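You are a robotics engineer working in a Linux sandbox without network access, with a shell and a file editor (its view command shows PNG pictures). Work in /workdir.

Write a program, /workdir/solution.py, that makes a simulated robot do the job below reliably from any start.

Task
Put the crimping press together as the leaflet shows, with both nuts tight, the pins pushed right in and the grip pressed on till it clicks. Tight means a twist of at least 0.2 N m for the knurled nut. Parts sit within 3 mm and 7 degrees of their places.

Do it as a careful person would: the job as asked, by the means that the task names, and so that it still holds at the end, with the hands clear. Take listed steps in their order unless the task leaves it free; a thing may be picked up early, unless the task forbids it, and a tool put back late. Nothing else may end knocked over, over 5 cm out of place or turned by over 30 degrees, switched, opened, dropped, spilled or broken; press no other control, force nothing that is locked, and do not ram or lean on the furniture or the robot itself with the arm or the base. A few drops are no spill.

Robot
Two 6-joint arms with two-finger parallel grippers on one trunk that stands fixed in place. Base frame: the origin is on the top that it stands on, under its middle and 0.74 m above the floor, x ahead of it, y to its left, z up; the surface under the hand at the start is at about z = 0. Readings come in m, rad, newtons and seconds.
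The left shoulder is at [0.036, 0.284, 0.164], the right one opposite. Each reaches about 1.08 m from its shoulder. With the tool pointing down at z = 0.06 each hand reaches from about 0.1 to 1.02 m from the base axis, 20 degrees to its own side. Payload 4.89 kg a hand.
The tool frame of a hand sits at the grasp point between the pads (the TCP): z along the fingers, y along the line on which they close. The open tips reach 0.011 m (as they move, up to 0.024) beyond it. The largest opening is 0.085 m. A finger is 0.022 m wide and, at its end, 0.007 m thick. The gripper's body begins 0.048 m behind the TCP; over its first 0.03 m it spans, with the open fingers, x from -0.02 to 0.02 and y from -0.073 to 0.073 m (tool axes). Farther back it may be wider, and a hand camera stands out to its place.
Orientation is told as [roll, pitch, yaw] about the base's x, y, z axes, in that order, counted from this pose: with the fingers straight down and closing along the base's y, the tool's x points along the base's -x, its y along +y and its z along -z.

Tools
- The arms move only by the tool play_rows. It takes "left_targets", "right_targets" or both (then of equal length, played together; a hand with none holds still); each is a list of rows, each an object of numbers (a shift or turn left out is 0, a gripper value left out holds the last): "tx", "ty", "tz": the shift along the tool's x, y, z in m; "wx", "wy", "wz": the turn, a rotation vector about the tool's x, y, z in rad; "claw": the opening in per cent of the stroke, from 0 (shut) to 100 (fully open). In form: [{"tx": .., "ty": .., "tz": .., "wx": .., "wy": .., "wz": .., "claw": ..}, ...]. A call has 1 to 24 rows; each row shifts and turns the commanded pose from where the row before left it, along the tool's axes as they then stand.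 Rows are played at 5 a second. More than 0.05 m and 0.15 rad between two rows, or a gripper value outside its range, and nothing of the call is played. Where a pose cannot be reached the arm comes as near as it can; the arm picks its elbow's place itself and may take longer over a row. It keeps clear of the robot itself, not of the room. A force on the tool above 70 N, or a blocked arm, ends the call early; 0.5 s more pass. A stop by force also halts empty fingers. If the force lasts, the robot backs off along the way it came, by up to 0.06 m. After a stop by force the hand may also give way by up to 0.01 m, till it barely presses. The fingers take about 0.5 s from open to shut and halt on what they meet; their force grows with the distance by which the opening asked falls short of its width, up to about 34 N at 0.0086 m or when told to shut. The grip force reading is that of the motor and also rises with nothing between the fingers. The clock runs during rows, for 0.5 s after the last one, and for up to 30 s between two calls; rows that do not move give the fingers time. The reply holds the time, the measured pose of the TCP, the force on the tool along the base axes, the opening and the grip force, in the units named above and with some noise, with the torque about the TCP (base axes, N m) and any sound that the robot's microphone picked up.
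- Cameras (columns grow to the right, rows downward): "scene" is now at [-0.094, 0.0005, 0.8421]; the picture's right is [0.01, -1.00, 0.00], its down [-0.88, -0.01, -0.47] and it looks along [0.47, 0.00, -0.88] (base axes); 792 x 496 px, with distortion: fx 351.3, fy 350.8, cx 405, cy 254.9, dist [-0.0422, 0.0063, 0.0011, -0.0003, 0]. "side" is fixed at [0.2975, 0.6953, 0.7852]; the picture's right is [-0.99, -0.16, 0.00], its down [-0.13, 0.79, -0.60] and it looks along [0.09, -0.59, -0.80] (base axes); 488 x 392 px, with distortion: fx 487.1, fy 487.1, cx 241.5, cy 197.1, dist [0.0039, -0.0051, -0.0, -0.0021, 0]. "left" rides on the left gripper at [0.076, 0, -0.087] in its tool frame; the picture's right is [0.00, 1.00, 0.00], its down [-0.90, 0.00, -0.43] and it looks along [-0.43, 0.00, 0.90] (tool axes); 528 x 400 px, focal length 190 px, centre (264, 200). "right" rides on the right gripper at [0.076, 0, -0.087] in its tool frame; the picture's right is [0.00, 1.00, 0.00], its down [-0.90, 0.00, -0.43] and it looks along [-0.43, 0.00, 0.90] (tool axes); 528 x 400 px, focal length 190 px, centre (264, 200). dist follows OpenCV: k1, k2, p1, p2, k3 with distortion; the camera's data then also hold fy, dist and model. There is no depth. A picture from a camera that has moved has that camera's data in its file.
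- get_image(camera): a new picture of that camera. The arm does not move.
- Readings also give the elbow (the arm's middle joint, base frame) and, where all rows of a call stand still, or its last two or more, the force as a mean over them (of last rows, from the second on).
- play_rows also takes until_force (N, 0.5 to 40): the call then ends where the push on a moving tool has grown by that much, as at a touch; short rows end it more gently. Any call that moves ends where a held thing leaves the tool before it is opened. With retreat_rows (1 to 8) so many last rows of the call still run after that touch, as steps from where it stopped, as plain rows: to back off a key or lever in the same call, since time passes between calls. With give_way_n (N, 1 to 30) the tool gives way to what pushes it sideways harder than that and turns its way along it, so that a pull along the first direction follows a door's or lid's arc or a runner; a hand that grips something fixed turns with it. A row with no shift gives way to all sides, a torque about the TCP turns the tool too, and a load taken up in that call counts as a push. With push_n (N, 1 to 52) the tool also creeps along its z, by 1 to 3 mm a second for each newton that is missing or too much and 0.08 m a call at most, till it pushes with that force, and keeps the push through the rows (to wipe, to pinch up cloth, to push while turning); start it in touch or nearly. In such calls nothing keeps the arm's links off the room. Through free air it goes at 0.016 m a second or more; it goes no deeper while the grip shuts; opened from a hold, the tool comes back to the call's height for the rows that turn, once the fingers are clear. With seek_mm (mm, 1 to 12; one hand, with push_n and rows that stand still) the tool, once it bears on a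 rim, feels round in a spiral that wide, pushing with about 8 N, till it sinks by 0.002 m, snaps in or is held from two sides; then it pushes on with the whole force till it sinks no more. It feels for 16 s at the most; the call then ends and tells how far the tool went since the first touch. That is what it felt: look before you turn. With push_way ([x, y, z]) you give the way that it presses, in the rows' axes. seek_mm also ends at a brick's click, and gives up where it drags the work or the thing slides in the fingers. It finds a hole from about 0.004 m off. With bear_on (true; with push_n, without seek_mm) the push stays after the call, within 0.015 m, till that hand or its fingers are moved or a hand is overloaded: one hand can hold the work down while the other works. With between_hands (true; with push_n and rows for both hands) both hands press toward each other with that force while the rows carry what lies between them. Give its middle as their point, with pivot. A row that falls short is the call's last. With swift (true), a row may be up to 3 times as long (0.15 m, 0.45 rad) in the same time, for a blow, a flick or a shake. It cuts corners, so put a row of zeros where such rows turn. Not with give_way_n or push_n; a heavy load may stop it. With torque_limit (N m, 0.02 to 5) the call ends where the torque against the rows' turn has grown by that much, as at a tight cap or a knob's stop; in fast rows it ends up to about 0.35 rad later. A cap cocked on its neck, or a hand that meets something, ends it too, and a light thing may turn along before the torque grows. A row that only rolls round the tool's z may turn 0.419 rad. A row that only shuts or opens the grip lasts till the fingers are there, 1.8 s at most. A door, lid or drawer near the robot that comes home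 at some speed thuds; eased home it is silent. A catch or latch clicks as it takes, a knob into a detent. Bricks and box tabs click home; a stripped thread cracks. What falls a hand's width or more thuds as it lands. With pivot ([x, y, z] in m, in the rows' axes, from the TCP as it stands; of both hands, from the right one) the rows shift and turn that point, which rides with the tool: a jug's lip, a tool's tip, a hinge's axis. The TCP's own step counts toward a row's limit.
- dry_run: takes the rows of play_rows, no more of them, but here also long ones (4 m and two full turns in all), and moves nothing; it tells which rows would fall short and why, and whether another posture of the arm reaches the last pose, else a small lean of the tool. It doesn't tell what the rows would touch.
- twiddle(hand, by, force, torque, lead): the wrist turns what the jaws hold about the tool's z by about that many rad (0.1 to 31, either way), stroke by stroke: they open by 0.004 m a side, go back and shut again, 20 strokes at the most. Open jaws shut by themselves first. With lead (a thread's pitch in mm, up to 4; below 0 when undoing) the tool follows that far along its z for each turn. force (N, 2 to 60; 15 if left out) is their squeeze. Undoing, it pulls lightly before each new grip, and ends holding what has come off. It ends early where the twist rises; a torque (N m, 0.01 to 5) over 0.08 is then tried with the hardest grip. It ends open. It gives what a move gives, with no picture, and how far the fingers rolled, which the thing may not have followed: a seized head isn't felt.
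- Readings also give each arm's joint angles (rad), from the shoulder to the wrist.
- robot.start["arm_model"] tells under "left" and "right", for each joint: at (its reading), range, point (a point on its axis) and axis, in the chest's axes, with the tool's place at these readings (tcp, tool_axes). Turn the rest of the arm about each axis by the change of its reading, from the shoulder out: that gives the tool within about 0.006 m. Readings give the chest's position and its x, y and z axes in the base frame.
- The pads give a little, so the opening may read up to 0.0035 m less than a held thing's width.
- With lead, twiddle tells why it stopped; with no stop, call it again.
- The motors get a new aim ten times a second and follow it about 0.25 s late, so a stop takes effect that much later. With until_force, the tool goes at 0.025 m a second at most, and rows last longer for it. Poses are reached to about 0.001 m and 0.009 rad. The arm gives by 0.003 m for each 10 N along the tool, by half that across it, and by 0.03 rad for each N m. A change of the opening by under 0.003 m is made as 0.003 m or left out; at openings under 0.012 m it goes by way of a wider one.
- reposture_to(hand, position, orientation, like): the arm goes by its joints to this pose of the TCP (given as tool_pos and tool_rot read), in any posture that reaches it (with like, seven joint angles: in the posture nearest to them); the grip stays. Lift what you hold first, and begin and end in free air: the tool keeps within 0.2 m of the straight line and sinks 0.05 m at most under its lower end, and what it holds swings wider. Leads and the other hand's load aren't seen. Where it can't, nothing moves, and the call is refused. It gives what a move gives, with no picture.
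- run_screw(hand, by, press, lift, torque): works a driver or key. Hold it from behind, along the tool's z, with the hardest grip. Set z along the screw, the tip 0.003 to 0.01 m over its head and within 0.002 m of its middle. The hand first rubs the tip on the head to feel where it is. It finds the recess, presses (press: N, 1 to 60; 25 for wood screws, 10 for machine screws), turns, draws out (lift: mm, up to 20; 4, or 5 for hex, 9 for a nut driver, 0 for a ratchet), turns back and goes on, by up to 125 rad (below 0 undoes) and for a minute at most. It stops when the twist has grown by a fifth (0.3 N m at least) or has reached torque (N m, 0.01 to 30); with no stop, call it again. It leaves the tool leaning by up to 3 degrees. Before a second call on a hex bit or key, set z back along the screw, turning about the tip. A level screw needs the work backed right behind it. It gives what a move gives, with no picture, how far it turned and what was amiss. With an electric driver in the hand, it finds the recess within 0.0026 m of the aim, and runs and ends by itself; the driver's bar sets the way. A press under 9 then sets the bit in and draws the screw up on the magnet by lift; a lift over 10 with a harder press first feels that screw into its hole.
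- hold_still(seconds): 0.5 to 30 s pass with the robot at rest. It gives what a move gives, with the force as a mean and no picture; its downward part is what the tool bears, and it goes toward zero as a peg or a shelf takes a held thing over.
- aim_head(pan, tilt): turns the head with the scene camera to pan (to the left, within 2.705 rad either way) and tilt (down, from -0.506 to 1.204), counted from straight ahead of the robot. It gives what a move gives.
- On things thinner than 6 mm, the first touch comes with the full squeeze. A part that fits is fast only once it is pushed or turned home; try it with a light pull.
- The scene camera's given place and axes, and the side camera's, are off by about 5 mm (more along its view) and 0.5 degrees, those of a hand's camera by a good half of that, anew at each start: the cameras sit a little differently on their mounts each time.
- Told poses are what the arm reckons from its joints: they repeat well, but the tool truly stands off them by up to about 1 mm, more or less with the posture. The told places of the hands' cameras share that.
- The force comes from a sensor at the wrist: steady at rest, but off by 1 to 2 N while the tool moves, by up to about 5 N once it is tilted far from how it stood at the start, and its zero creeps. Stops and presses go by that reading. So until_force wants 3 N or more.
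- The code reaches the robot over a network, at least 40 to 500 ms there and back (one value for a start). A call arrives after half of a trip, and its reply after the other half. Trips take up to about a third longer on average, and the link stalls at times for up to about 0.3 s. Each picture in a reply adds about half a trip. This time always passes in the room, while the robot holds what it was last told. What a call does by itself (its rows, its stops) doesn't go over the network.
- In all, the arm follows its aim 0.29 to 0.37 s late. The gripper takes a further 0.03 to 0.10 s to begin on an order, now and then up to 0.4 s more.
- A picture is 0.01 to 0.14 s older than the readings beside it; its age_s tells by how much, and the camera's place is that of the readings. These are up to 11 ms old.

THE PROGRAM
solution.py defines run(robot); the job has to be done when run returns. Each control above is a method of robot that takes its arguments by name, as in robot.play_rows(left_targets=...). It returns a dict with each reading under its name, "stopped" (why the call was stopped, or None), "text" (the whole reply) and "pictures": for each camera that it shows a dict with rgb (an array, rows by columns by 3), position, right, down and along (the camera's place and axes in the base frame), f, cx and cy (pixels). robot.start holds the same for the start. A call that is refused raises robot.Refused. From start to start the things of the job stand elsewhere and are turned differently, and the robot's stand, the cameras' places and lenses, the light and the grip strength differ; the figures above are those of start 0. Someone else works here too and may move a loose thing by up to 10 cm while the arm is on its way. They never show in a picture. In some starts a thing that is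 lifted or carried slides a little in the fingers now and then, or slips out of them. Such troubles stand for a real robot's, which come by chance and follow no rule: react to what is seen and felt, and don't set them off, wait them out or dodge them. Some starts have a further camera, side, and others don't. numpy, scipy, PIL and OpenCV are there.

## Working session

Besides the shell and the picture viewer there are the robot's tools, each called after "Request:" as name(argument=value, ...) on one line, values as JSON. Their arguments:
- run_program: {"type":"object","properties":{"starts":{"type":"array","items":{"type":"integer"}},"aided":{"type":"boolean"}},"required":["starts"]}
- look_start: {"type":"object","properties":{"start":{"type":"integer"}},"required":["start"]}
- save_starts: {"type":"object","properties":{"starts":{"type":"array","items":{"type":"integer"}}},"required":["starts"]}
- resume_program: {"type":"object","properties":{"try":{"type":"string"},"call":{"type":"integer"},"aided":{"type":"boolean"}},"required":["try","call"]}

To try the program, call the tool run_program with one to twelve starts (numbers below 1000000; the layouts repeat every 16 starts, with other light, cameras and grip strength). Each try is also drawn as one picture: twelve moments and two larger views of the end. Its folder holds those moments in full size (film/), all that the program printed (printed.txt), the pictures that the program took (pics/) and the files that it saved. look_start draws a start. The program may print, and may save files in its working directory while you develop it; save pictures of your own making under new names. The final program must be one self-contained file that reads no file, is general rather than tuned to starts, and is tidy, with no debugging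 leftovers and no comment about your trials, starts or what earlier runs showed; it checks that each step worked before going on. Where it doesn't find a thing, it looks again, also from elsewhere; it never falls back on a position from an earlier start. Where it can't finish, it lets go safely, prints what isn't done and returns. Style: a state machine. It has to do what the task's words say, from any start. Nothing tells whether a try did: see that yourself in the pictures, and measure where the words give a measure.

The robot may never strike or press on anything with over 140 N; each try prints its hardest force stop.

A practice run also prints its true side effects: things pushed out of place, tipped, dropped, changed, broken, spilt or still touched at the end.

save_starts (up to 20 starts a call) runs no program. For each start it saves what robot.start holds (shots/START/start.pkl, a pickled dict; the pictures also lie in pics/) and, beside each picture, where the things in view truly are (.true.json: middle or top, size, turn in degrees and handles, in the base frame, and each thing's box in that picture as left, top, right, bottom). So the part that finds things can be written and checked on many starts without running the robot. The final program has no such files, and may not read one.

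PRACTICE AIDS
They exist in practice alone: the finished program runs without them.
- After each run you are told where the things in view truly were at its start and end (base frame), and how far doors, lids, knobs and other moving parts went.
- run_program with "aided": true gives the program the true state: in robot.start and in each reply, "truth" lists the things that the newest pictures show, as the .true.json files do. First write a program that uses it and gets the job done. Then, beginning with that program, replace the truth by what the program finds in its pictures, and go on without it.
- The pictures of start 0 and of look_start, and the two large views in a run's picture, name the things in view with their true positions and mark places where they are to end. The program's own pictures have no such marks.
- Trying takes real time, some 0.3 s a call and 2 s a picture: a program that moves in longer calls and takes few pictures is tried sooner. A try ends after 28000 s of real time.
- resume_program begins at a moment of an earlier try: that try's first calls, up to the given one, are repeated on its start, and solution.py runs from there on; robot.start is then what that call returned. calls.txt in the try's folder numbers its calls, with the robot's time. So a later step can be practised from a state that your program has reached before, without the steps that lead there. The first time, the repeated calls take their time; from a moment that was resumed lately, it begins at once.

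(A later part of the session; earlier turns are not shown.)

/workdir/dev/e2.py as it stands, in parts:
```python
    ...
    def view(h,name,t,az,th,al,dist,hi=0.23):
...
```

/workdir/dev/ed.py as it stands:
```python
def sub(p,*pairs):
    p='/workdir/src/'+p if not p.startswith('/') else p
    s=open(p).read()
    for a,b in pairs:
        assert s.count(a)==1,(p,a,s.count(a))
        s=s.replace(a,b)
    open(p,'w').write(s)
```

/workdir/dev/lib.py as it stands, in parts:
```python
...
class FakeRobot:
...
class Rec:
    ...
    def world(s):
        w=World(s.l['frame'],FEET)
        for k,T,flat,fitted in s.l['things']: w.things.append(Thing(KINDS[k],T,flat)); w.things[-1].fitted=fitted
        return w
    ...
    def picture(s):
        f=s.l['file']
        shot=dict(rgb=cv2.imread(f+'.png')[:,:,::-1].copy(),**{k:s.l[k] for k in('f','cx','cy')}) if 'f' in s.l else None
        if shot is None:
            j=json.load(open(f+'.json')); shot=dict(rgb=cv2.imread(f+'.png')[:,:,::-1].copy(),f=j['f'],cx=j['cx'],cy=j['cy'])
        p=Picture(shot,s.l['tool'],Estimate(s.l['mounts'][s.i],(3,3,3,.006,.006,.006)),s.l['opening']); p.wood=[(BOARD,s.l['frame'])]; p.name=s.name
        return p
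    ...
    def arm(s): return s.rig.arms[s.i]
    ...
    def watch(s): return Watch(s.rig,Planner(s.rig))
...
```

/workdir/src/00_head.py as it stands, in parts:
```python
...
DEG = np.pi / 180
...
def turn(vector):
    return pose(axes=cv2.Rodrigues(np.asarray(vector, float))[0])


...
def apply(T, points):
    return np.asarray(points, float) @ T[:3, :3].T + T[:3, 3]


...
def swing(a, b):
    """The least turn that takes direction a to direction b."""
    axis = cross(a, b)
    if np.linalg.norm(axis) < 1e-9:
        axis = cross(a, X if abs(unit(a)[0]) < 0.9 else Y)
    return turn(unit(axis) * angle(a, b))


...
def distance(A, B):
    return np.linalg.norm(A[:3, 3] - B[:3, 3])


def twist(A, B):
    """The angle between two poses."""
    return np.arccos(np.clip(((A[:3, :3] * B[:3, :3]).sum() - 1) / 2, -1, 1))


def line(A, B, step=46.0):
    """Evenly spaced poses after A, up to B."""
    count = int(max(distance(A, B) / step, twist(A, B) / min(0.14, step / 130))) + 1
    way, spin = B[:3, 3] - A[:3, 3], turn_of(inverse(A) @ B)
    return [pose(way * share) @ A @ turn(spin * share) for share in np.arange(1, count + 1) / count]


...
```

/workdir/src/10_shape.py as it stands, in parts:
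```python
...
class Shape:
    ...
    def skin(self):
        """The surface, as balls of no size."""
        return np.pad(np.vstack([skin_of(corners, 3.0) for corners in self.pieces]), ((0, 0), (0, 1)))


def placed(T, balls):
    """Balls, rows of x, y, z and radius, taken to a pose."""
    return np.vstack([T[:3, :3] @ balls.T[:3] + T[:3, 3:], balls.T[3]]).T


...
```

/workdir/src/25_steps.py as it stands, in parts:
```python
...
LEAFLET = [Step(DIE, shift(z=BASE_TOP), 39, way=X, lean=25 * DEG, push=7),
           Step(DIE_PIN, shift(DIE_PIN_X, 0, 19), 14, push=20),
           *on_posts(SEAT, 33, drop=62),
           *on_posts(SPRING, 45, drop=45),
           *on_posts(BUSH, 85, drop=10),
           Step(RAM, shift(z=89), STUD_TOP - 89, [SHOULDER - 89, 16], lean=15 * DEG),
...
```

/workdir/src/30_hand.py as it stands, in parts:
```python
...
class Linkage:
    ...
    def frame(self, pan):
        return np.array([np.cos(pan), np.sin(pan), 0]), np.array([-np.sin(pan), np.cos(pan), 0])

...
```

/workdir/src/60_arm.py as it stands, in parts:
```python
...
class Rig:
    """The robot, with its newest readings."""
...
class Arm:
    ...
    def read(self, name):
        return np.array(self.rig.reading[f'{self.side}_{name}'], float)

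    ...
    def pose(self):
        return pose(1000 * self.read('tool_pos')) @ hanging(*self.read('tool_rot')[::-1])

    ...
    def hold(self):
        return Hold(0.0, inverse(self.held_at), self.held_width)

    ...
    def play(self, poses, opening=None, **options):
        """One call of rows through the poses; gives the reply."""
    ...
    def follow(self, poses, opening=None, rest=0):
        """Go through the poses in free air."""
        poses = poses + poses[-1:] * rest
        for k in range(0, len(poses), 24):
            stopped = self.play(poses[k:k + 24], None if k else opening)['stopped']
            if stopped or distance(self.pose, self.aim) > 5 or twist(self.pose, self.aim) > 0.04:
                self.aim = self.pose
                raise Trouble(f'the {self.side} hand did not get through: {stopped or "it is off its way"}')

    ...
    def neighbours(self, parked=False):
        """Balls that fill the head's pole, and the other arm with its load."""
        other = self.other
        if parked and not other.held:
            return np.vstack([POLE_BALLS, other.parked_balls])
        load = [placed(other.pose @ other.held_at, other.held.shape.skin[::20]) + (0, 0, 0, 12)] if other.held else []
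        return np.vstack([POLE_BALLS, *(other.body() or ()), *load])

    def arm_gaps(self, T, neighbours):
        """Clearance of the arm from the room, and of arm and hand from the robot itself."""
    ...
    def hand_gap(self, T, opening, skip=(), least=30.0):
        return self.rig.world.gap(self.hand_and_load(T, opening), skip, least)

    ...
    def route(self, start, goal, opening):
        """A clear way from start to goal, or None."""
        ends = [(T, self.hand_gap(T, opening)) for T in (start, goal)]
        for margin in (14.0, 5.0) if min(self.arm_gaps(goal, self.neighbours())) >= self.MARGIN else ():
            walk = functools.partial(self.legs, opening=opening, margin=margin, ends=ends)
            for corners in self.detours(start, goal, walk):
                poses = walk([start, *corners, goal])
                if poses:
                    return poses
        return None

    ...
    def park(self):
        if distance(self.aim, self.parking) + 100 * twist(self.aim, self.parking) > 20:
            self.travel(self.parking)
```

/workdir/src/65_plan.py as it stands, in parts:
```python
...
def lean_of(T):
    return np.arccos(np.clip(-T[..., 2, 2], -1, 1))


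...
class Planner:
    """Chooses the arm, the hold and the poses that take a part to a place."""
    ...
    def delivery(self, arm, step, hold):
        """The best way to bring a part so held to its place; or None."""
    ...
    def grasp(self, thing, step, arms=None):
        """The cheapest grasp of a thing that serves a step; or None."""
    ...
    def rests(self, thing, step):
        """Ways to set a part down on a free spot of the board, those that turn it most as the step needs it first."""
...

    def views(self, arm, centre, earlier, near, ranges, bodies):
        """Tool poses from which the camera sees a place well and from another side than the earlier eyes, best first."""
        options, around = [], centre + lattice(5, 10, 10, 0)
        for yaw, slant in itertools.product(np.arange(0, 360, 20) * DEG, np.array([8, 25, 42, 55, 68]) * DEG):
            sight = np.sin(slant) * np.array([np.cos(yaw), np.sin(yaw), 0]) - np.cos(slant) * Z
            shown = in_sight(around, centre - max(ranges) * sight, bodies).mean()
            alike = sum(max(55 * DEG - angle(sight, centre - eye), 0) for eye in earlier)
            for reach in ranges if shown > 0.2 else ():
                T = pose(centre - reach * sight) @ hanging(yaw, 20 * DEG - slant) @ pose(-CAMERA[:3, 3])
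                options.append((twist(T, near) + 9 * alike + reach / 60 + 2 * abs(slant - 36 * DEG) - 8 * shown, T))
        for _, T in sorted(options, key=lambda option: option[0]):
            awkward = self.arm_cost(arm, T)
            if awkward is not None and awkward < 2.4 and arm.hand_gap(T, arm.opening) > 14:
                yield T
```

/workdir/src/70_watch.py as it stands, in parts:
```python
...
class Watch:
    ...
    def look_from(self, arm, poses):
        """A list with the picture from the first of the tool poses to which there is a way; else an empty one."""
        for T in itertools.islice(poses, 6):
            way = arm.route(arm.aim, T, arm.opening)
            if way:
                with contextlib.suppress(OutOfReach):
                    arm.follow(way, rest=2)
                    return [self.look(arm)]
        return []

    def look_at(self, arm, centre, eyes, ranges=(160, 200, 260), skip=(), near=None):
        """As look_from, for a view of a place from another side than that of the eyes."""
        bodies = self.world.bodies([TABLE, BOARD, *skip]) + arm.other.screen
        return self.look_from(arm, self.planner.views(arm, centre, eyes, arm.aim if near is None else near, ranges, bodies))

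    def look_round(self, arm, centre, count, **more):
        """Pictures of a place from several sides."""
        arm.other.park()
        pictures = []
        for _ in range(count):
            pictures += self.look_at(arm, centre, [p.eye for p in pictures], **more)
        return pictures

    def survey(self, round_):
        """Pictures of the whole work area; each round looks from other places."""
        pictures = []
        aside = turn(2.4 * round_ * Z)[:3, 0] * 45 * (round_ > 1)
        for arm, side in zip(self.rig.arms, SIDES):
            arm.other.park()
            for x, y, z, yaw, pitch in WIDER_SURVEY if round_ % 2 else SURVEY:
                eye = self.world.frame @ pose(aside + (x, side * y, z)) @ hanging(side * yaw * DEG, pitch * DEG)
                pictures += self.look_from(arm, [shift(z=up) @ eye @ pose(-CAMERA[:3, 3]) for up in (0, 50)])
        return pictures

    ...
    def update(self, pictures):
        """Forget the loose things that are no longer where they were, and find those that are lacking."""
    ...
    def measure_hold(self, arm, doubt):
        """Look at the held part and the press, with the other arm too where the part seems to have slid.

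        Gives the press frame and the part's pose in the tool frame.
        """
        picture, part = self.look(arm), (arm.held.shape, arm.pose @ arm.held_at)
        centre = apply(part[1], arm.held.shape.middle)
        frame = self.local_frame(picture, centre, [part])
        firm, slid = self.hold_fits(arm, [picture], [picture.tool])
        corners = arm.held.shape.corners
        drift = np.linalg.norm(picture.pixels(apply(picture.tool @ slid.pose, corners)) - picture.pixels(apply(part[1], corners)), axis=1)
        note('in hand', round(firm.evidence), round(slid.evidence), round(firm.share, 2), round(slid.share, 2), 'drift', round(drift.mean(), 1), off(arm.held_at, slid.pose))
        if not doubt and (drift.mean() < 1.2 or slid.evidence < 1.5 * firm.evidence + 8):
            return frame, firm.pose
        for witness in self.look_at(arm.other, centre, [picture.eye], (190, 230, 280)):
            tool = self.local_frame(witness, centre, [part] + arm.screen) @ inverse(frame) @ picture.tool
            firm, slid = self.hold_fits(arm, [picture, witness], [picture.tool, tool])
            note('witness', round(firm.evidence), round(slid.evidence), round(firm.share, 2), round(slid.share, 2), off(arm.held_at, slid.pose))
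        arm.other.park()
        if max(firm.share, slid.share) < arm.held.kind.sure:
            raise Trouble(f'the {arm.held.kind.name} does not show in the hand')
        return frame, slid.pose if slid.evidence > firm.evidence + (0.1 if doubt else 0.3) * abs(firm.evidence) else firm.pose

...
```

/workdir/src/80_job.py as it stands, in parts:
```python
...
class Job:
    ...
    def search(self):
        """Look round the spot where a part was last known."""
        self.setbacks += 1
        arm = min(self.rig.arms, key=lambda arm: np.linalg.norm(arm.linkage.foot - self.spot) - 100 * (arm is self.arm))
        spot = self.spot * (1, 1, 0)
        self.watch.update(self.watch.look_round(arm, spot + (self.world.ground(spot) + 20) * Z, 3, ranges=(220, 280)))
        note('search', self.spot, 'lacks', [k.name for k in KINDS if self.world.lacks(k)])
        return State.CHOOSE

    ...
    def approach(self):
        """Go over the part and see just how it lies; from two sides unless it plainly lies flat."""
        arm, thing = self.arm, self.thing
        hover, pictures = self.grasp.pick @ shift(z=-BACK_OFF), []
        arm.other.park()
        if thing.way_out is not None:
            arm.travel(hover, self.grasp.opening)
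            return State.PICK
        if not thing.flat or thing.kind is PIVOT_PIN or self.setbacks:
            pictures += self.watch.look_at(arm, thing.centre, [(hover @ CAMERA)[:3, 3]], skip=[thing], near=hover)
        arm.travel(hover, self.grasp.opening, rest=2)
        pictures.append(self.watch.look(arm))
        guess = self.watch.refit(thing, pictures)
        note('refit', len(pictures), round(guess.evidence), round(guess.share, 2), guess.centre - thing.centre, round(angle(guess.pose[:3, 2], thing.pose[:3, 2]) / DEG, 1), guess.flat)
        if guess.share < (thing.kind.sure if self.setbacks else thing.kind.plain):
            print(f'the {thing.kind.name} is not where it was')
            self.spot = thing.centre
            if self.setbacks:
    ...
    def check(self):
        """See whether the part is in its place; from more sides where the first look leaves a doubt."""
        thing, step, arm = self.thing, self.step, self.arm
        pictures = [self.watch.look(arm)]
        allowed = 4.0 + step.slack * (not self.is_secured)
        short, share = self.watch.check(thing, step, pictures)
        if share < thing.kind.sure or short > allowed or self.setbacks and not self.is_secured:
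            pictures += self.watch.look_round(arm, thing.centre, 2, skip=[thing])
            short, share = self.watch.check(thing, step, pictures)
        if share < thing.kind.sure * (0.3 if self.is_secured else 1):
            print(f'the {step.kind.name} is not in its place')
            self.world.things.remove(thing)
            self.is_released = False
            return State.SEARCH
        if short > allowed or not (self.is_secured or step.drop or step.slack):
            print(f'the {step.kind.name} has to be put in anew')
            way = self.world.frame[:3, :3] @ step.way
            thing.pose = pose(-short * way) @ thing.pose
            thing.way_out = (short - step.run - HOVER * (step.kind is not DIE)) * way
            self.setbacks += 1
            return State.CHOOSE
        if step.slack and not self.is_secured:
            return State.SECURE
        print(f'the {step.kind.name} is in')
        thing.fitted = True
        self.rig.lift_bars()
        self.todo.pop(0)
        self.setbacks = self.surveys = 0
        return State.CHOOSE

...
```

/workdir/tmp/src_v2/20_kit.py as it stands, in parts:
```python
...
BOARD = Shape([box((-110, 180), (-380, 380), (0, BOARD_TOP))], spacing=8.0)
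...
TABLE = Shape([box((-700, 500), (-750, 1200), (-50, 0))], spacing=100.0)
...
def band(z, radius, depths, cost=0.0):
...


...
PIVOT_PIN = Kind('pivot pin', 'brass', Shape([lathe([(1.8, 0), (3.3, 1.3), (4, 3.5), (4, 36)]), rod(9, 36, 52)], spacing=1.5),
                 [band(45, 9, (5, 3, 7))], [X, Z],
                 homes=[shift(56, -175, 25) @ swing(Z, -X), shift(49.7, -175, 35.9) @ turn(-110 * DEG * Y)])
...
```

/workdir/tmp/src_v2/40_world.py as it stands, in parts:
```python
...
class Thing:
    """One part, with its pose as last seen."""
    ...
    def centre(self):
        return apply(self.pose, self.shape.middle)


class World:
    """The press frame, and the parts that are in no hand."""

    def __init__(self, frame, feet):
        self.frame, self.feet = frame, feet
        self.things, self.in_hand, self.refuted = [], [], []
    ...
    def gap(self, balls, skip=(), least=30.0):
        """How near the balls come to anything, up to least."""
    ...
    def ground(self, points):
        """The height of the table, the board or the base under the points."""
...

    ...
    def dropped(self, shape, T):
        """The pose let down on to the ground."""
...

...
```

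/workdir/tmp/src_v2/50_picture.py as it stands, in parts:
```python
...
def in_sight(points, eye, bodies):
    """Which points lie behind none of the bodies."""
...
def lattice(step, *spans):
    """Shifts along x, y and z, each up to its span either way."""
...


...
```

```bash
cd /workdir && cp -r src tmp/src_v3 && python3 - <<'E'
exec(open('dev/ed.py').read())
sub('60_arm.py',
("""            if stopped or distance(self.pose, self.aim) > 5 or twist(self.pose, self.aim) > 0.04:
                self.aim = self.pose
                raise Trouble""","""            if stopped or distance(self.pose, self.aim) > 5 or twist(self.pose, self.aim) > 0.04:
                self.play(line(self.aim, self.pose)[:24])
                raise Trouble"""),
("""        ends = [(T, self.hand_gap(T, opening)) for T in (start, goal)]
        for margin in (14.0, 5.0) if min(self.arm_gaps(goal, self.neighbours())) >= self.MARGIN else ():
""","""        ends = [(T, self.hand_gap(T, opening)) for T in (start, goal)]
        if ends[1][1] < 0.5 or min(self.arm_gaps(goal, self.neighbours())) < self.MARGIN:
            return None
        for margin in (14.0, 5.0):
"""))
sub('40_world.py',("""        return apply(self.pose, self.shape.middle)

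""","""        return apply(self.pose, self.shape.middle)

    @property
    def marks(self):
        \"\"\"Some points on its surface.\"\"\"
        return apply(self.pose, self.shape.skin[::len(self.shape.skin) // 30, :3])

"""))
sub('65_plan.py',
("""    def views(self, arm, centre, earlier, near, ranges, bodies):
        \"\"\"Tool poses from which the camera sees a place well and from another side than the earlier eyes, best first.\"\"\"
        options, around = [], centre + lattice(5, 10, 10, 0)
""","""    def views(self, arm, marks, earlier, near, ranges, bodies):
        \"\"\"Tool poses from which the camera sees some points well and from another side than the earlier eyes, best first.\"\"\"
        options, centre = [], marks.mean(0)
"""),("in_sight(around, centre - max","in_sight(marks, centre - max"),
(""" and awkward < 2.4 and arm.hand_gap(T, arm.opening) > 14:""",""" and awkward < 2.4:"""))
sub('70_watch.py',
("""        for T in itertools.islice(poses, 6):""","""        for T in itertools.islice((T for T in poses if arm.hand_gap(T, arm.opening) > 14), 6):"""),
("""    def look_at(self, arm, centre, eyes, ranges=(160, 200, 260), skip=(), near=None):
        \"\"\"As look_from, for a view of a place from""","""    def look_at(self, arm, marks, eyes, ranges=(160, 200, 260), skip=(), near=None):
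        \"\"\"As look_from, for a view of some points from"""),
("self.planner.views(arm, centre, eyes,","self.planner.views(arm, marks, eyes,"),
("""    def look_round(self, arm, centre, count, **more):
        \"\"\"Pictures of a place from several sides.\"\"\"
        arm.other.park()
        pictures = []
        for _ in range(count):
            pictures += self.look_at(arm, centre, [p.eye for p in pictures], **more)
        return pictures
""","""    def look_round(self, arm, marks, count, **more):
        \"\"\"Pictures of some points from several sides; by the other arm where this one finds no view.\"\"\"
        pictures = []
        for looker in (arm, arm.other):
            for _ in range(0 if pictures else count):
                looker.other.park()
                pictures += self.look_at(looker, marks, [p.eye for p in pictures], **more)
        arm.other.park()
        return pictures
"""),
("for up in (0, 50)])","for up in (0, 50, 100)])"),
("""        for witness in self.look_at(arm.other, centre, [picture.eye], (190, 230, 280)):""",
"""        for witness in self.look_at(arm.other, Thing(arm.held.kind, part[1]).marks, [picture.eye], (190, 230, 280)):"""))
sub('80_job.py',
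("""        spot = self.spot * (1, 1, 0)
        self.watch.update(self.watch.look_round(arm, spot + (self.world.ground(spot) + 20) * Z, 3, ranges=(220, 280)))
""","""        marks = self.spot * (1, 1, 0) + lattice(20, 40, 40, 0)
        marks[:, 2] = self.world.ground(marks) + 15
        self.watch.update(self.watch.look_round(arm, marks, 3, ranges=(220, 280)))
"""),
("self.watch.look_at(arm, thing.centre, [(hover","self.watch.look_at(arm, thing.marks, [(hover"),
("self.watch.look_round(arm, thing.centre, 2, skip=[thing])","self.watch.look_round(arm, thing.marks, 2, skip=[thing])"))
sub('20_kit.py',("[band(45, 9, (5, 3, 7))], [X, Z],","[band(45, 9, (5, 3, 7)), band(48, 9, (5, 3), 0.5)], [X, Z],"))
E
cat > tmp/g2.py <<'E'
exec(open('/workdir/dev/lib.py').read())
# dropped-pose planner test
def setup(s,done):
    rig=Rig(FakeRobot(s)); G=pickle.load(open(f'/workdir/tmp/cal{s}.pkl','rb'))[0]
    w=rig.world=World(G,[a.linkage.foot for a in rig.arms]); rig.reading=dict(rig.reading)
    for a in rig.arms:
        T=a.parking; rig.reading.update({a.side+'_tool_pos':T[:3,3]/1000,a.side+'_tool_rot':np.zeros(3)}); a.aim=T
    for st in LEAFLET[:done]:
        w.things.append(Thing(st.kind,G@st.place)); w.things[-1].fitted=True
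    return rig,w,Planner(rig)
def chain(P,w,th,step,depth=0):
    g=P.grasp(th,step)
    if g: return [f'{g.arm.side[0]}{g.cost:.0f}({lean_of(g.pick)/DEG:.0f}>{lean_of(g.delivery.place@g.hold.tool)/DEG:.0f})']
    if depth==2: return ['LOOP']
    for rest in P.rests(th,step):
        g=P.grasp(th,rest)
        if g:
            th.pose=g.delivery.place; return ['rest']+chain(P,w,th,step,depth+1)
    return ['NONE']
if __name__=='__main__':
  rng=np.random.default_rng(1); N=int(sys.argv[1])
  for i in map(int,sys.argv[2:]):
    step=LEAFLET[i]; kind=step.kind
    for down,period in kind.downs:
        res=[]; t0=time.time()
        for n in range(N):
            rig,w,P=setup([2,5,10,4][n%4],i)
            while True:
                spot=np.array([rng.uniform(-130,190),rng.uniform(-350,350),0])
                T=w.dropped(kind.shape,w.frame@pose(spot)@turn(rng.uniform(0,6.28)*Z)@swing(down,-Z)@pose(-kind.shape.middle))
                sk=placed(T,kind.shape.skin); g=w.ground(sk[:,:3])
                if g.min()==g.max() and w.gap(sk,[BOARD,TABLE])>(-0.1 if g[0]>30 else 2): break
            th=Thing(kind,T); w.things.append(th)
            c=chain(P,w,th,step); res.append('+'.join(c)+(str(spot[:2].round().astype(int).tolist()) if c[-1] in('LOOP','NONE') else ''))
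        print(kind.name,down.round(1),f'{(time.time()-t0)/N:.1f}s',' '.join(res),flush=True)
E
(OMP_NUM_THREADS=1 timeout 550 python3 tmp/g2.py 6 0 1 2 4 6 8 9 > tmp/g2a.txt 2>&1 &  OMP_NUM_THREADS=1 timeout 550 python3 tmp/g2.py 6 10 11 12 14 15 16 > tmp/g2b.txt 2>&1; wait); cat tmp/g2a.txt tmp/g2b.txt
```

```text
anvil die [-0. -0. -1.] 0.1s l2(0>0) r3(0>0) l2(0>0) r4(10>10) r3(0>0) r2(0>0)
anvil die [-0. -0.  1.] 1.7s rest+rest+LOOP[35, -269] rest+rest+LOOP[119, 79] rest+rest+l2(0>0) rest+rest+LOOP[-69, -293] rest+rest+r3(0>0) rest+rest+LOOP[100, 235]
anvil die [ 1. -0. -0.] 1.2s rest+r3(0>0) NONE[135, 270] rest+l2(0>0) rest+r6(10>10) rest+rest+l3(0>0) rest+l2(0>0)
anvil die [-0.   0.9  0.3] 1.6s rest+rest+LOOP[93, -260] rest+rest+LOOP[58, 238] rest+r4(0>0) rest+l3(0>0) rest+rest+l3(0>0) rest+rest+l2(0>0)
die pin [ 1.  -0.1  0. ] 0.2s NONE[116, 18] NONE[141, -263] NONE[139, -77] NONE[70, 136] NONE[-66, 342] NONE[28, 330]
die pin [ 0. -0.  1.] 1.0s rest+rest+LOOP[109, -40] rest+rest+LOOP[160, -338] NONE[190, -166] rest+rest+LOOP[64, 214] rest+rest+LOOP[-14, 183] rest+rest+LOOP[13, -90]
die pin [-0.  0. -1.] 1.2s r5(10>10) l3(0>0) l4(0>0) r4(0>0) r9(10>10) r4(0>0)
spring seat [ 0.  0. -1.] 1.9s r5(0>0) l5(0>0) r6(0>0) r9(20>20) l6(0>0) l5(0>0)
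spring seat [ 0.9 -0.3  0. ] 4.4s r13(40>50) rest+r14(50>40) r14(40>50) r16(40>50) rest+r13(40>50) rest+l14(40>50)
return spring [ 0.  0. -1.] 1.4s r3(0>0) l3(0>0) l4(0>0) r13(50>50) l3(0>0) r3(0>0)
return spring [ 1.   0.1 -0. ] 1.5s l14(40>50) r14(40>50) r14(40>50) r14(40>50) NONE[136, -226] r14(40>50)
guide bush [ 0.  0. -1.] 0.1s l2(0>0) l3(0>0) r2(0>0) r2(0>0) r2(0>0) l2(0>0)
guide bush [ 0. -0.  1.] 3.9s rest+rest+LOOP[-79, -41] rest+r19(54>50) rest+rest+LOOP[7, -264] rest+rest+LOOP[91, 233] rest+r19(54>50) rest+l19(54>50)
guide bush [1.  0.1 0.2] 0.7s l18(54>50) l23(54>50) rest+rest+LOOP[-61, -125] rest+rest+LOOP[-76, 80] rest+rest+LOOP[102, 258] rest+rest+LOOP[88, -42]
ram plate [-0. -0. -1.] 0.5s l3(0>0) l4(0>0) l4(0>0) l5(0>0) l4(0>0) l3(0>0)
ram plate [ 1. -0. -0.] 2.0s rest+rest+LOOP[156, -160] rest+rest+LOOP[-19, -292] rest+rest+LOOP[8, -347] rest+rest+LOOP[34, 204] rest+rest+LOOP[-11, -268] rest+rest+LOOP[-12, -174]
crimping punch [ 0.  0. -1.] 0.2s l2(0>0) l5(0>0) l3(0>0) l2(0>0) r2(0>0) r2(0>0)
crimping punch [-0.  0.  1.] 44.4s rest+rest+LOOP[-87, -12] rest+rest+LOOP[8, 271] rest+rest+LOOP[169, -38] rest+rest+LOOP[8, -155] rest+rest+LOOP[-57, 190] rest+rest+LOOP[146, -248]
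crimping punch [ 1.  -0.1 -0.1] 0.6s rest+rest+LOOP[-29, 154] rest+rest+LOOP[-28, 167] NONE[17, 132] rest+rest+LOOP[-5, 148] rest+rest+LOOP[96, -220] rest+rest+LOOP[126, -117]
thrust cap [ 0.  0. -1.] 0.2s l2(0>0) r3(0>0) l2(0>0) r3(10>10) r3(0>0) r2(0>0)
thrust cap [ 0. -0.  1.] 4.6s rest+rest+LOOP[35, -269] rest+rest+LOOP[119, 79] rest+rest+LOOP[-83, 224] rest+rest+LOOP[-69, -293] rest+rest+LOOP[-42, -345] rest+rest+LOOP[100, 235]
thrust cap [ 0.9 -0.1  0.3] 2.2s rest+rest+LOOP[156, -54] rest+rest+LOOP[135, 270] rest+rest+LOOP[-51, 188] rest+rest+LOOP[136, -306] NONE[-77, -87] rest+rest+LOOP[102, 108]
press head [-0. -0. -1.] 0.3s r4(0>0) l3(0>0) r5(0>0) l3(0>0) l4(0>0) l6(10>10)
press head [1. 0. 0.] 0.9s rest+rest+LOOP[153, -128] rest+rest+LOOP[72, 81] rest+rest+LOOP[84, 135] rest+rest+LOOP[77, 313] rest+rest+LOOP[-13, -309] rest+rest+LOOP[77, -155]
press head [-1. -0. -0.] 1.0s rest+rest+LOOP[97, -134] rest+rest+LOOP[21, 210] rest+rest+LOOP[109, -99] NONE[2, 131] rest+rest+LOOP[64, 160] rest+rest+LOOP[86, 154]
knurled nut [-0.  0. -1.] 0.3s r3(0>0) l3(10>10) r2(0>0) r9(30>30) r2(0>0) l1(0>0)
knurled nut [-0.  0.  1.] 0.8s rest+rest+LOOP[31, 301] rest+rest+LOOP[102, -11] rest+rest+LOOP[147, 290] rest+rest+LOOP[156, -160] rest+rest+LOOP[133, -114] rest+rest+LOOP[-54, -325]
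knurled nut [ 1.  -0.1  0. ] 1.5s rest+rest+LOOP[-19, -292] NONE[-12, 44] rest+l15(40>50) l18(40>50) l21(44>50) r17(60>30)
cam lever [ 1. -0. -0.] 1.2s NONE[113, -239] rest+rest+LOOP[34, 204] rest+rest+LOOP[-11, -268] rest+rest+LOOP[126, 274] rest+rest+LOOP[-12, -174] rest+rest+LOOP[10, 215]
cam lever [-1. -0.  0.] 1.4s rest+rest+LOOP[72, 224] rest+rest+LOOP[8, 271] rest+rest+LOOP[8, -159] rest+rest+LOOP[-28, 167] rest+rest+LOOP[-5, 148] rest+rest+LOOP[-68, 289]
pivot pin [ 0.9 -0.3 -0.2] 1.9s l5(10>0) l7(4>10) l5(10>0) l6(4>10) l7(11>10) l8(19>10)
pivot pin [ 0. -0.  1.] 1.6s rest+rest+LOOP[155, 283] rest+rest+LOOP[-127, -121] rest+rest+LOOP[123, -79] rest+rest+LOOP[-45, 326] rest+rest+LOOP[117, -274] rest+rest+LOOP[86, -306]
grip [-0.  0. -1.] 0.9s r10(30>41) r11(20>50) r11(30>45) r10(30>45) r11(20>50) r11(20>50)
grip [ 1.  -0.1 -0.1] 0.5s l8(8>10) l5(8>18) r7(11>20) l5(8>10) r5(8>10) l6(8>18)
```

```bash
cd /workdir && grep -l "slipped\|has slid\|not where" runs/*/printed.txt; head -24 runs/014_start6/printed.txt | cut -c1-200; python3 - <<'E'
import pickle,glob,re
for f in sorted(glob.glob('runs/*/dev.pkl')):
    L=pickle.load(open(f,'rb')).get('log',[])
    for i,c in enumerate(L):
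        ex=[l for l in c[3].split('\n') if re.search('left the|leaves|heard|thud|slid|slip',l)]
        if ex: print(f.split('/')[1],c[0],c[1],ex, [l for l in c[3].split('\n') if 'tool_pos' in l])
E
```

```text
runs/014_start2/printed.txt
runs/014_start6/printed.txt
runs/017_start0/printed.txt
runs/017_start15/printed.txt
runs/017_start4/printed.txt
runs/017_start7/printed.txt
runs/017_start8/printed.txt
  [30 54s] survey [320.28 -65.32  -0.05] lacks []
  [30 54s] == anvil die  right cost 2.5 hold 0.0 lean 0->0 short 0.0 [223. -16.  19.]
  [33 89s] refit 1 191 0.54 [ 0.17 -0.74  0.11] 0.0 True
  [36 95s] grip 24.1 24 <[-0.54  0.33 -0.08] [-2  1  0]> [ 0.2 -0.3  0.4] 23.7
  [39 101s] TRUE held [ 0.35 -0.35 -0.71] tilt 0 0.3
  [39 101s] frame 0.33 [0.42 0.17 0.27] [ 0.27 -0.85 -1.97]
  [39 101s] in hand 147 190 0.42 0.49 drift 1.4 <[-3.17 -0.01  3.31] [10 31 14]>
  [41 108s] frame 0.32 [-0.7  -0.33 -0.37] [-0.38  1.67  1.13]
  [41 108s] witness 149 217 0.28 0.41 <[-2.58 -0.01  1.89] [10 39 13]>
the anvil die has slid in the fingers
  [45 123s] advance -25 left 2.75 <[ 0.83 -0.16 -0.03] [0 6 2]> [0.6 1.2 0.7] [-0.07  0.08 -0.01]
  [47 127s] == anvil die  left cost 2.1 hold 0.0 lean 0->0 short 0.0 [250. 185.  20.]
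  [51 137s] refit 1 176 0.51 [ 0.8   0.49 -0.07] 0.1 True
  [54 143s] grip 24.1 24 <[-0.1  -0.22 -0.1 ] [-5  0 -4]> [-0.6 -0.3  0.9] 23.9
ALIGN: the anvil die slipped from the fingers
  [63 159s] search [251.87 185.13 166.46] lacks []
  [63 159s] == anvil die  left cost 2.2 hold 0.0 lean 0->0 short 0.0 [251. 178.  19.]
  [68 180s] refit 2 356 0.52 [-0.55 -0.03  0.7 ] 0.1 True
  [71 186s] grip 24.1 24 <[ 0.1   0.39 -0.38] [-1  3  5]> [-0.8 -0.3  1.2] 23.7
  [74 193s] TRUE held [-0.72 -0.1  -0.01] tilt 0 0.2
  [74 193s] frame 0.24 [ 0.43  0.19 -0.36] [0.48 0.13 1.57]
  [74 193s] in hand 115 136 0.35 0.58 drift 6.1 <[-1.86  0.03  4.43] [  2 469   0]>
  [78 199s] level <[-0.36  0.   -0.44] [-5  2  3]> [ 1.1 -0.1  0.4]
  [79 201s] advance 35 left 35.24 <[ 0.   -0.5  -0.18] [ 4 -6  3]> [-0.4 -0.2  0.6] [0.08 0.08 0.01]
013_start5 345 play_rows ['heard: snap'] ['left_tool_pos: [0.4585, 0.3992, 0.3413]', 'right_tool_pos: [0.3213, -0.0544, 0.2106]']
014_start6 56 play_rows ['stopped in row 3 (left hand): the held thing left the tool; the commanded pose is now the measured one'] ['left_tool_pos: [0.2519, 0.1852, 0.19]', 'right_tool_pos: [0.4606, -0.3989, 0.3403]']
016_start5 392 play_rows ['heard: snap'] ['left_tool_pos: [0.4601, 0.399, 0.3398]', 'right_tool_pos: [0.32, -0.0976, 0.2215]']
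017_start15 331 play_rows ['heard: snap'] ['left_tool_pos: [0.461, 0.3983, 0.3405]', 'right_tool_pos: [0.3208, -0.0573, 0.2123]']
017_start4 346 play_rows ['heard: snap'] ['left_tool_pos: [0.4607, 0.3988, 0.3402]', 'right_tool_pos: [0.2704, -0.1967, 0.2208]']
017_start6 303 play_rows ['heard: snap'] ['left_tool_pos: [0.4608, 0.3987, 0.3394]', 'right_tool_pos: [0.3201, -0.1974, 0.2213]']
017_start7 147 play_rows ['stopped in row 5 (left hand): the held thing left the tool; the commanded pose is now the measured one'] ['left_tool_pos: [0.3973, 0.1386, 0.199]', 'right_tool_pos: [0.4606, -0.399, 0.3386]']
017_start7 213 play_rows ['stopped in row 7 (left hand): the held thing left the tool; the commanded pose is now the measured one'] ['left_tool_pos: [0.3759, 0.2913, 0.0639]', 'right_tool_pos: [0.4604, -0.3996, 0.3391]']
017_start7 269 play_rows ['heard: thud', 'stopped in row 6 (left hand): the held thing left the tool; the commanded pose is now the measured one'] ['left_tool_pos: [0.2596, -0.3536, 0.1324]', 'right_tool_pos: [0.4605, -0.3994, 0.3391]']
017_start8 419 play_rows ['heard: snap'] ['left_tool_pos: [0.458, 0.399, 0.3404]', 'right_tool_pos: [0.3256, -0.1568, 0.2122]']
```

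```bash
cd /workdir && grep -v "frame\|advance" runs/017_start7/printed.txt | sed -n '/ 2[6-9][0-9]s\]/,/press head is in/p' | cut -c1-170; grep -h "slid\|slipped\|not where\|not in its\|anew\|Trouble\|^[A-Z_]*:" runs/017_start{0,15,4,6,8}/printed.txt runs/014_start2/printed.txt| cut -c1-150
```

```text
  [123 274s] check [65.52  0.44 -0.05] [51.18  0.42 -2.97]
the return spring is in
  [123 274s] == return spring  left cost 3.2 hold 0.0 lean 0->0 short 17.0 [427. 204.  28.]
  [125 280s] refit 1 107 0.55 [-0.5   0.5  -0.07] 0.1 True
  [128 286s] grip 22.0 21.0 <[-0.1  -0.33  0.17] [ 2 -3 -4]> [-1.   0.2  0.8] 25.6
  [131 293s] TRUE held [-0.47 -0.28 -0.3 ] tilt 0 0.2
  [131 293s] in hand 149 170 0.55 0.62 drift 0.8 <[ 0.04 -0.1   1.82] [ -4 -39   0]>
  [140 308s] check [55.17  0.36 -0.14] [56.82  0.38 -1.  ]
the return spring is in
  [140 308s] == guide bush  left cost 2.2 hold 0.0 lean 0->0 short 0.0 [397. 139.  19.]
  [142 313s] refit 1 135 0.44 [ 0.2  -0.25 -0.17] 0.0 True
  [145 319s] grip 18.3 19.0 <[-0.52 -0.2  -0.08] [-3 -1  0]> [-0.7 -0.4  0.7] 25.5
ALIGN: the guide bush slipped from the fingers
  [154 336s] search [396.95 138.85 178.98] lacks []
  [154 336s] == guide bush  left cost 2.2 hold 0.0 lean 0->0 short 0.0 [402. 144.  19.]
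  [159 351s] refit 2 270 0.46 [ 0.17 -0.39 -0.2 ] 0.1 True
  [162 356s] grip 18.9 19.0 <[-0.71 -0.27  0.25] [-3  1  1]> [-0.9 -0.2  0.5] 25.5
  [165 362s] TRUE held [ 0.15  0.3  -0.09] tilt 0 0.2
  [165 362s] in hand 145 163 0.44 0.52 drift 0.7 <[ 3.14 -0.19 -4.95] [-6 -1 -1]>
  [175 379s] check [91.6   0.36 -0.01] [93.78  0.37 -0.8 ]
the guide bush is in
  [175 379s] == guide bush  right cost 2.2 hold 0.0 lean 0->0 short 0.0 [ 403. -155.   19.]
  [178 386s] refit 1 86 0.27 [-0.25 -0.06 -0.22] 0.0 True
the guide bush is not where it was
  [185 404s] search [ 402.92 -154.69   18.7 ] lacks []
  [185 404s] == guide bush  right cost 2.2 hold 0.0 lean 0->0 short 0.0 [ 403. -155.   19.]
  [189 413s] refit 2 225 0.36 [-0.25  0.18  0.39] 0.2 True
  [192 419s] grip 18.9 19.0 <[ 0.02 -0.03 -0.07] [-1  5  1]> [0.  0.2 0.4] 25.2
  [195 425s] TRUE held [ 0.17 -0.44 -0.01] tilt 0 0.2
  [195 425s] in hand 152 156 0.45 0.47 drift 0.3 <[ 1.04 -0.12 -1.56] [-3 -5 -2]>
  [206 443s] check [59.87  0.23 -0.  ] [57.07  0.22  0.82]
the guide bush is in
  [206 443s] == ram plate  left cost 3.6 hold 0.6 lean 0->0 short 0.0 [376. 292.  16.]
  [209 450s] refit 1 734 1.14 [-0.44 -0.47  0.73] 0.0 True
  [212 456s] grip 30.1 30 <[0.3  0.53 0.12] [ 7 -3  0]> [-1.1 -0.6  2.8] 25.5
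PICK: the ram plate slipped from the fingers
  [220 470s] search [376.18 291.1   43.48] lacks []
  [220 470s] == ram plate  left cost 3.1 hold 0.0 lean 0->0 short 0.0 [376. 291.  17.]
  [225 489s] refit 2 1792 1.12 [-0.17 -0.08  0.05] 0.0 True
  [228 495s] grip 30.1 30 <[ 0.08 -0.23 -0.08] [ 0 -6  1]> [-0.5 -0.6  1.1] 25.4
  [231 502s] TRUE held [ 0.5  -0.63 -0.52] tilt 0 179.9
  [231 502s] in hand 863 870 1.27 1.28 drift 0.9 <[ 0.02 -0.07 -0.21] [10 -3  0]>
  [243 522s] check [717.01   1.07   0.34] [714.46   1.07   0.19]
the ram plate is in
  [243 522s] == crimping punch  left cost 2.8 hold 0.0 lean 0->0 short 2 [510. 197.  25.]
  [245 526s] refit 1 57 0.3 [-0.2   0.35  0.06] 0.0 True
  [248 532s] grip 17.7 18 <[-0.36  0.63 -0.25] [-1  1 -6]> [-0.6 -0.6  1.1] 25.5
  [251 538s] TRUE held [ 0.39 -0.08 -0.62] tilt 1 0.1
  [251 538s] in hand 65 65 0.27 0.28 drift 0.3 <[-0.36 -0.3  -0.43] [-7 19  0]>
  [258 549s] check [57.98  0.33  0.16] [56.68  0.33 -0.64]
the crimping punch is in
  [258 549s] == thrust cap REST left cost 17.0 hold 1.4 lean 32->60 short 0.0 [ 194. -411.   16.]
  [263 570s] refit 2 117 0.32 [ 0.17  1.16 -0.45] 1.8 True
  [266 575s] grip 11.5 12 <[-0.15 -0.06  0.41] [-4 -1  3]> [ 0.5 -0.2  1.5] 25.6
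ALIGN: the left arm fell short
ALIGN: the thrust cap slipped from the fingers
  [271 589s] == thrust cap  right cost 3.7 hold 0.6 lean 10->10 short 0.0 [ 270. -375.   24.]
  [276 604s] refit 2 -132 -0.32 [0.05 0.3  4.12] 8.7 False
the thrust cap is not where it was
  [282 614s] gone pivot pin [ 350.16 -240.48   24.45] 0.47 [ 344.83 -239.6    29.26]
  [282 614s] search [ 270.09 -374.98   24.05] lacks []
  [282 614s] == thrust cap  right cost 4.4 hold 0.6 lean 20->20 short 0.0 [ 236. -357.   24.]
  [286 625s] refit 2 175 0.47 [-0.01 -0.01 -0.11] 0.1 True
  [289 631s] grip 12.1 12 <[-0.86 -0.28 -0.45] [ 8 -2  4]> [-0.1  0.2  0.5] 25.6
  [292 638s] TRUE held [ 0.41 -0.44 -0.87] tilt 1 0.3
  [292 638s] in hand 48 66 0.33 0.44 drift 0.8 <[ 1.96 -0.17 -6.88] [-6  5  0]>
  [299 648s] check [69.13  0.42 -0.56] [72.84  0.45 -2.34]
the thrust cap is in
  [299 648s] == press head  right cost 4.2 hold 0.0 lean 0->0 short 0.0 [451. -65.  28.]
  [301 653s] refit 1 729 0.81 [-0.29  0.34  0.67] 0.1 True
  [304 659s] grip 30.7 30.8 <[0.01 0.11 0.62] [1 2 0]> [-0.8 -0.5  0.8] 25.5
  [307 665s] TRUE held [ 0.73 -0.27 -0.15] tilt 0 0.2
  [307 665s] in hand 988 988 0.85 0.85 drift 0.6 <[ 0.16 -0.29 -0.29] [-6 -6 -1]>
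  [315 678s] check [708.85   0.78   0.25] [708.85   0.78   0.25]
the press head is in
the anvil die has slid in the fingers
the anvil die has slid in the fingers
APPROACH: no clear way for the left hand
APPROACH: no clear way for the left hand
the pivot pin has slid in the fingers
the anvil die is not where it was
the guide bush is not where it was
the pivot pin has slid in the fingers
the cam lever has slid in the fingers
the grip has slid in the fingers
INSERT: the grip stopped 4.9 mm short of its place
the grip has slid in the fingers
INSERT: the grip stopped 5.0 mm short of its place
INSERT: the grip stopped 4.9 mm short of its place
the grip has slid in the fingers
INSERT: the grip stopped 4.3 mm short of its place
INSERT: the grip stopped 4.5 mm short of its place
INSERT: the grip stopped 4.6 mm short of its place
INSERT: the die pin stopped -4.7 mm short of its place
the die pin has slid in the fingers
INSERT: the die pin stopped -4.5 mm short of its place
the die pin has slid in the fingers
the die pin has slid in the fingers
```

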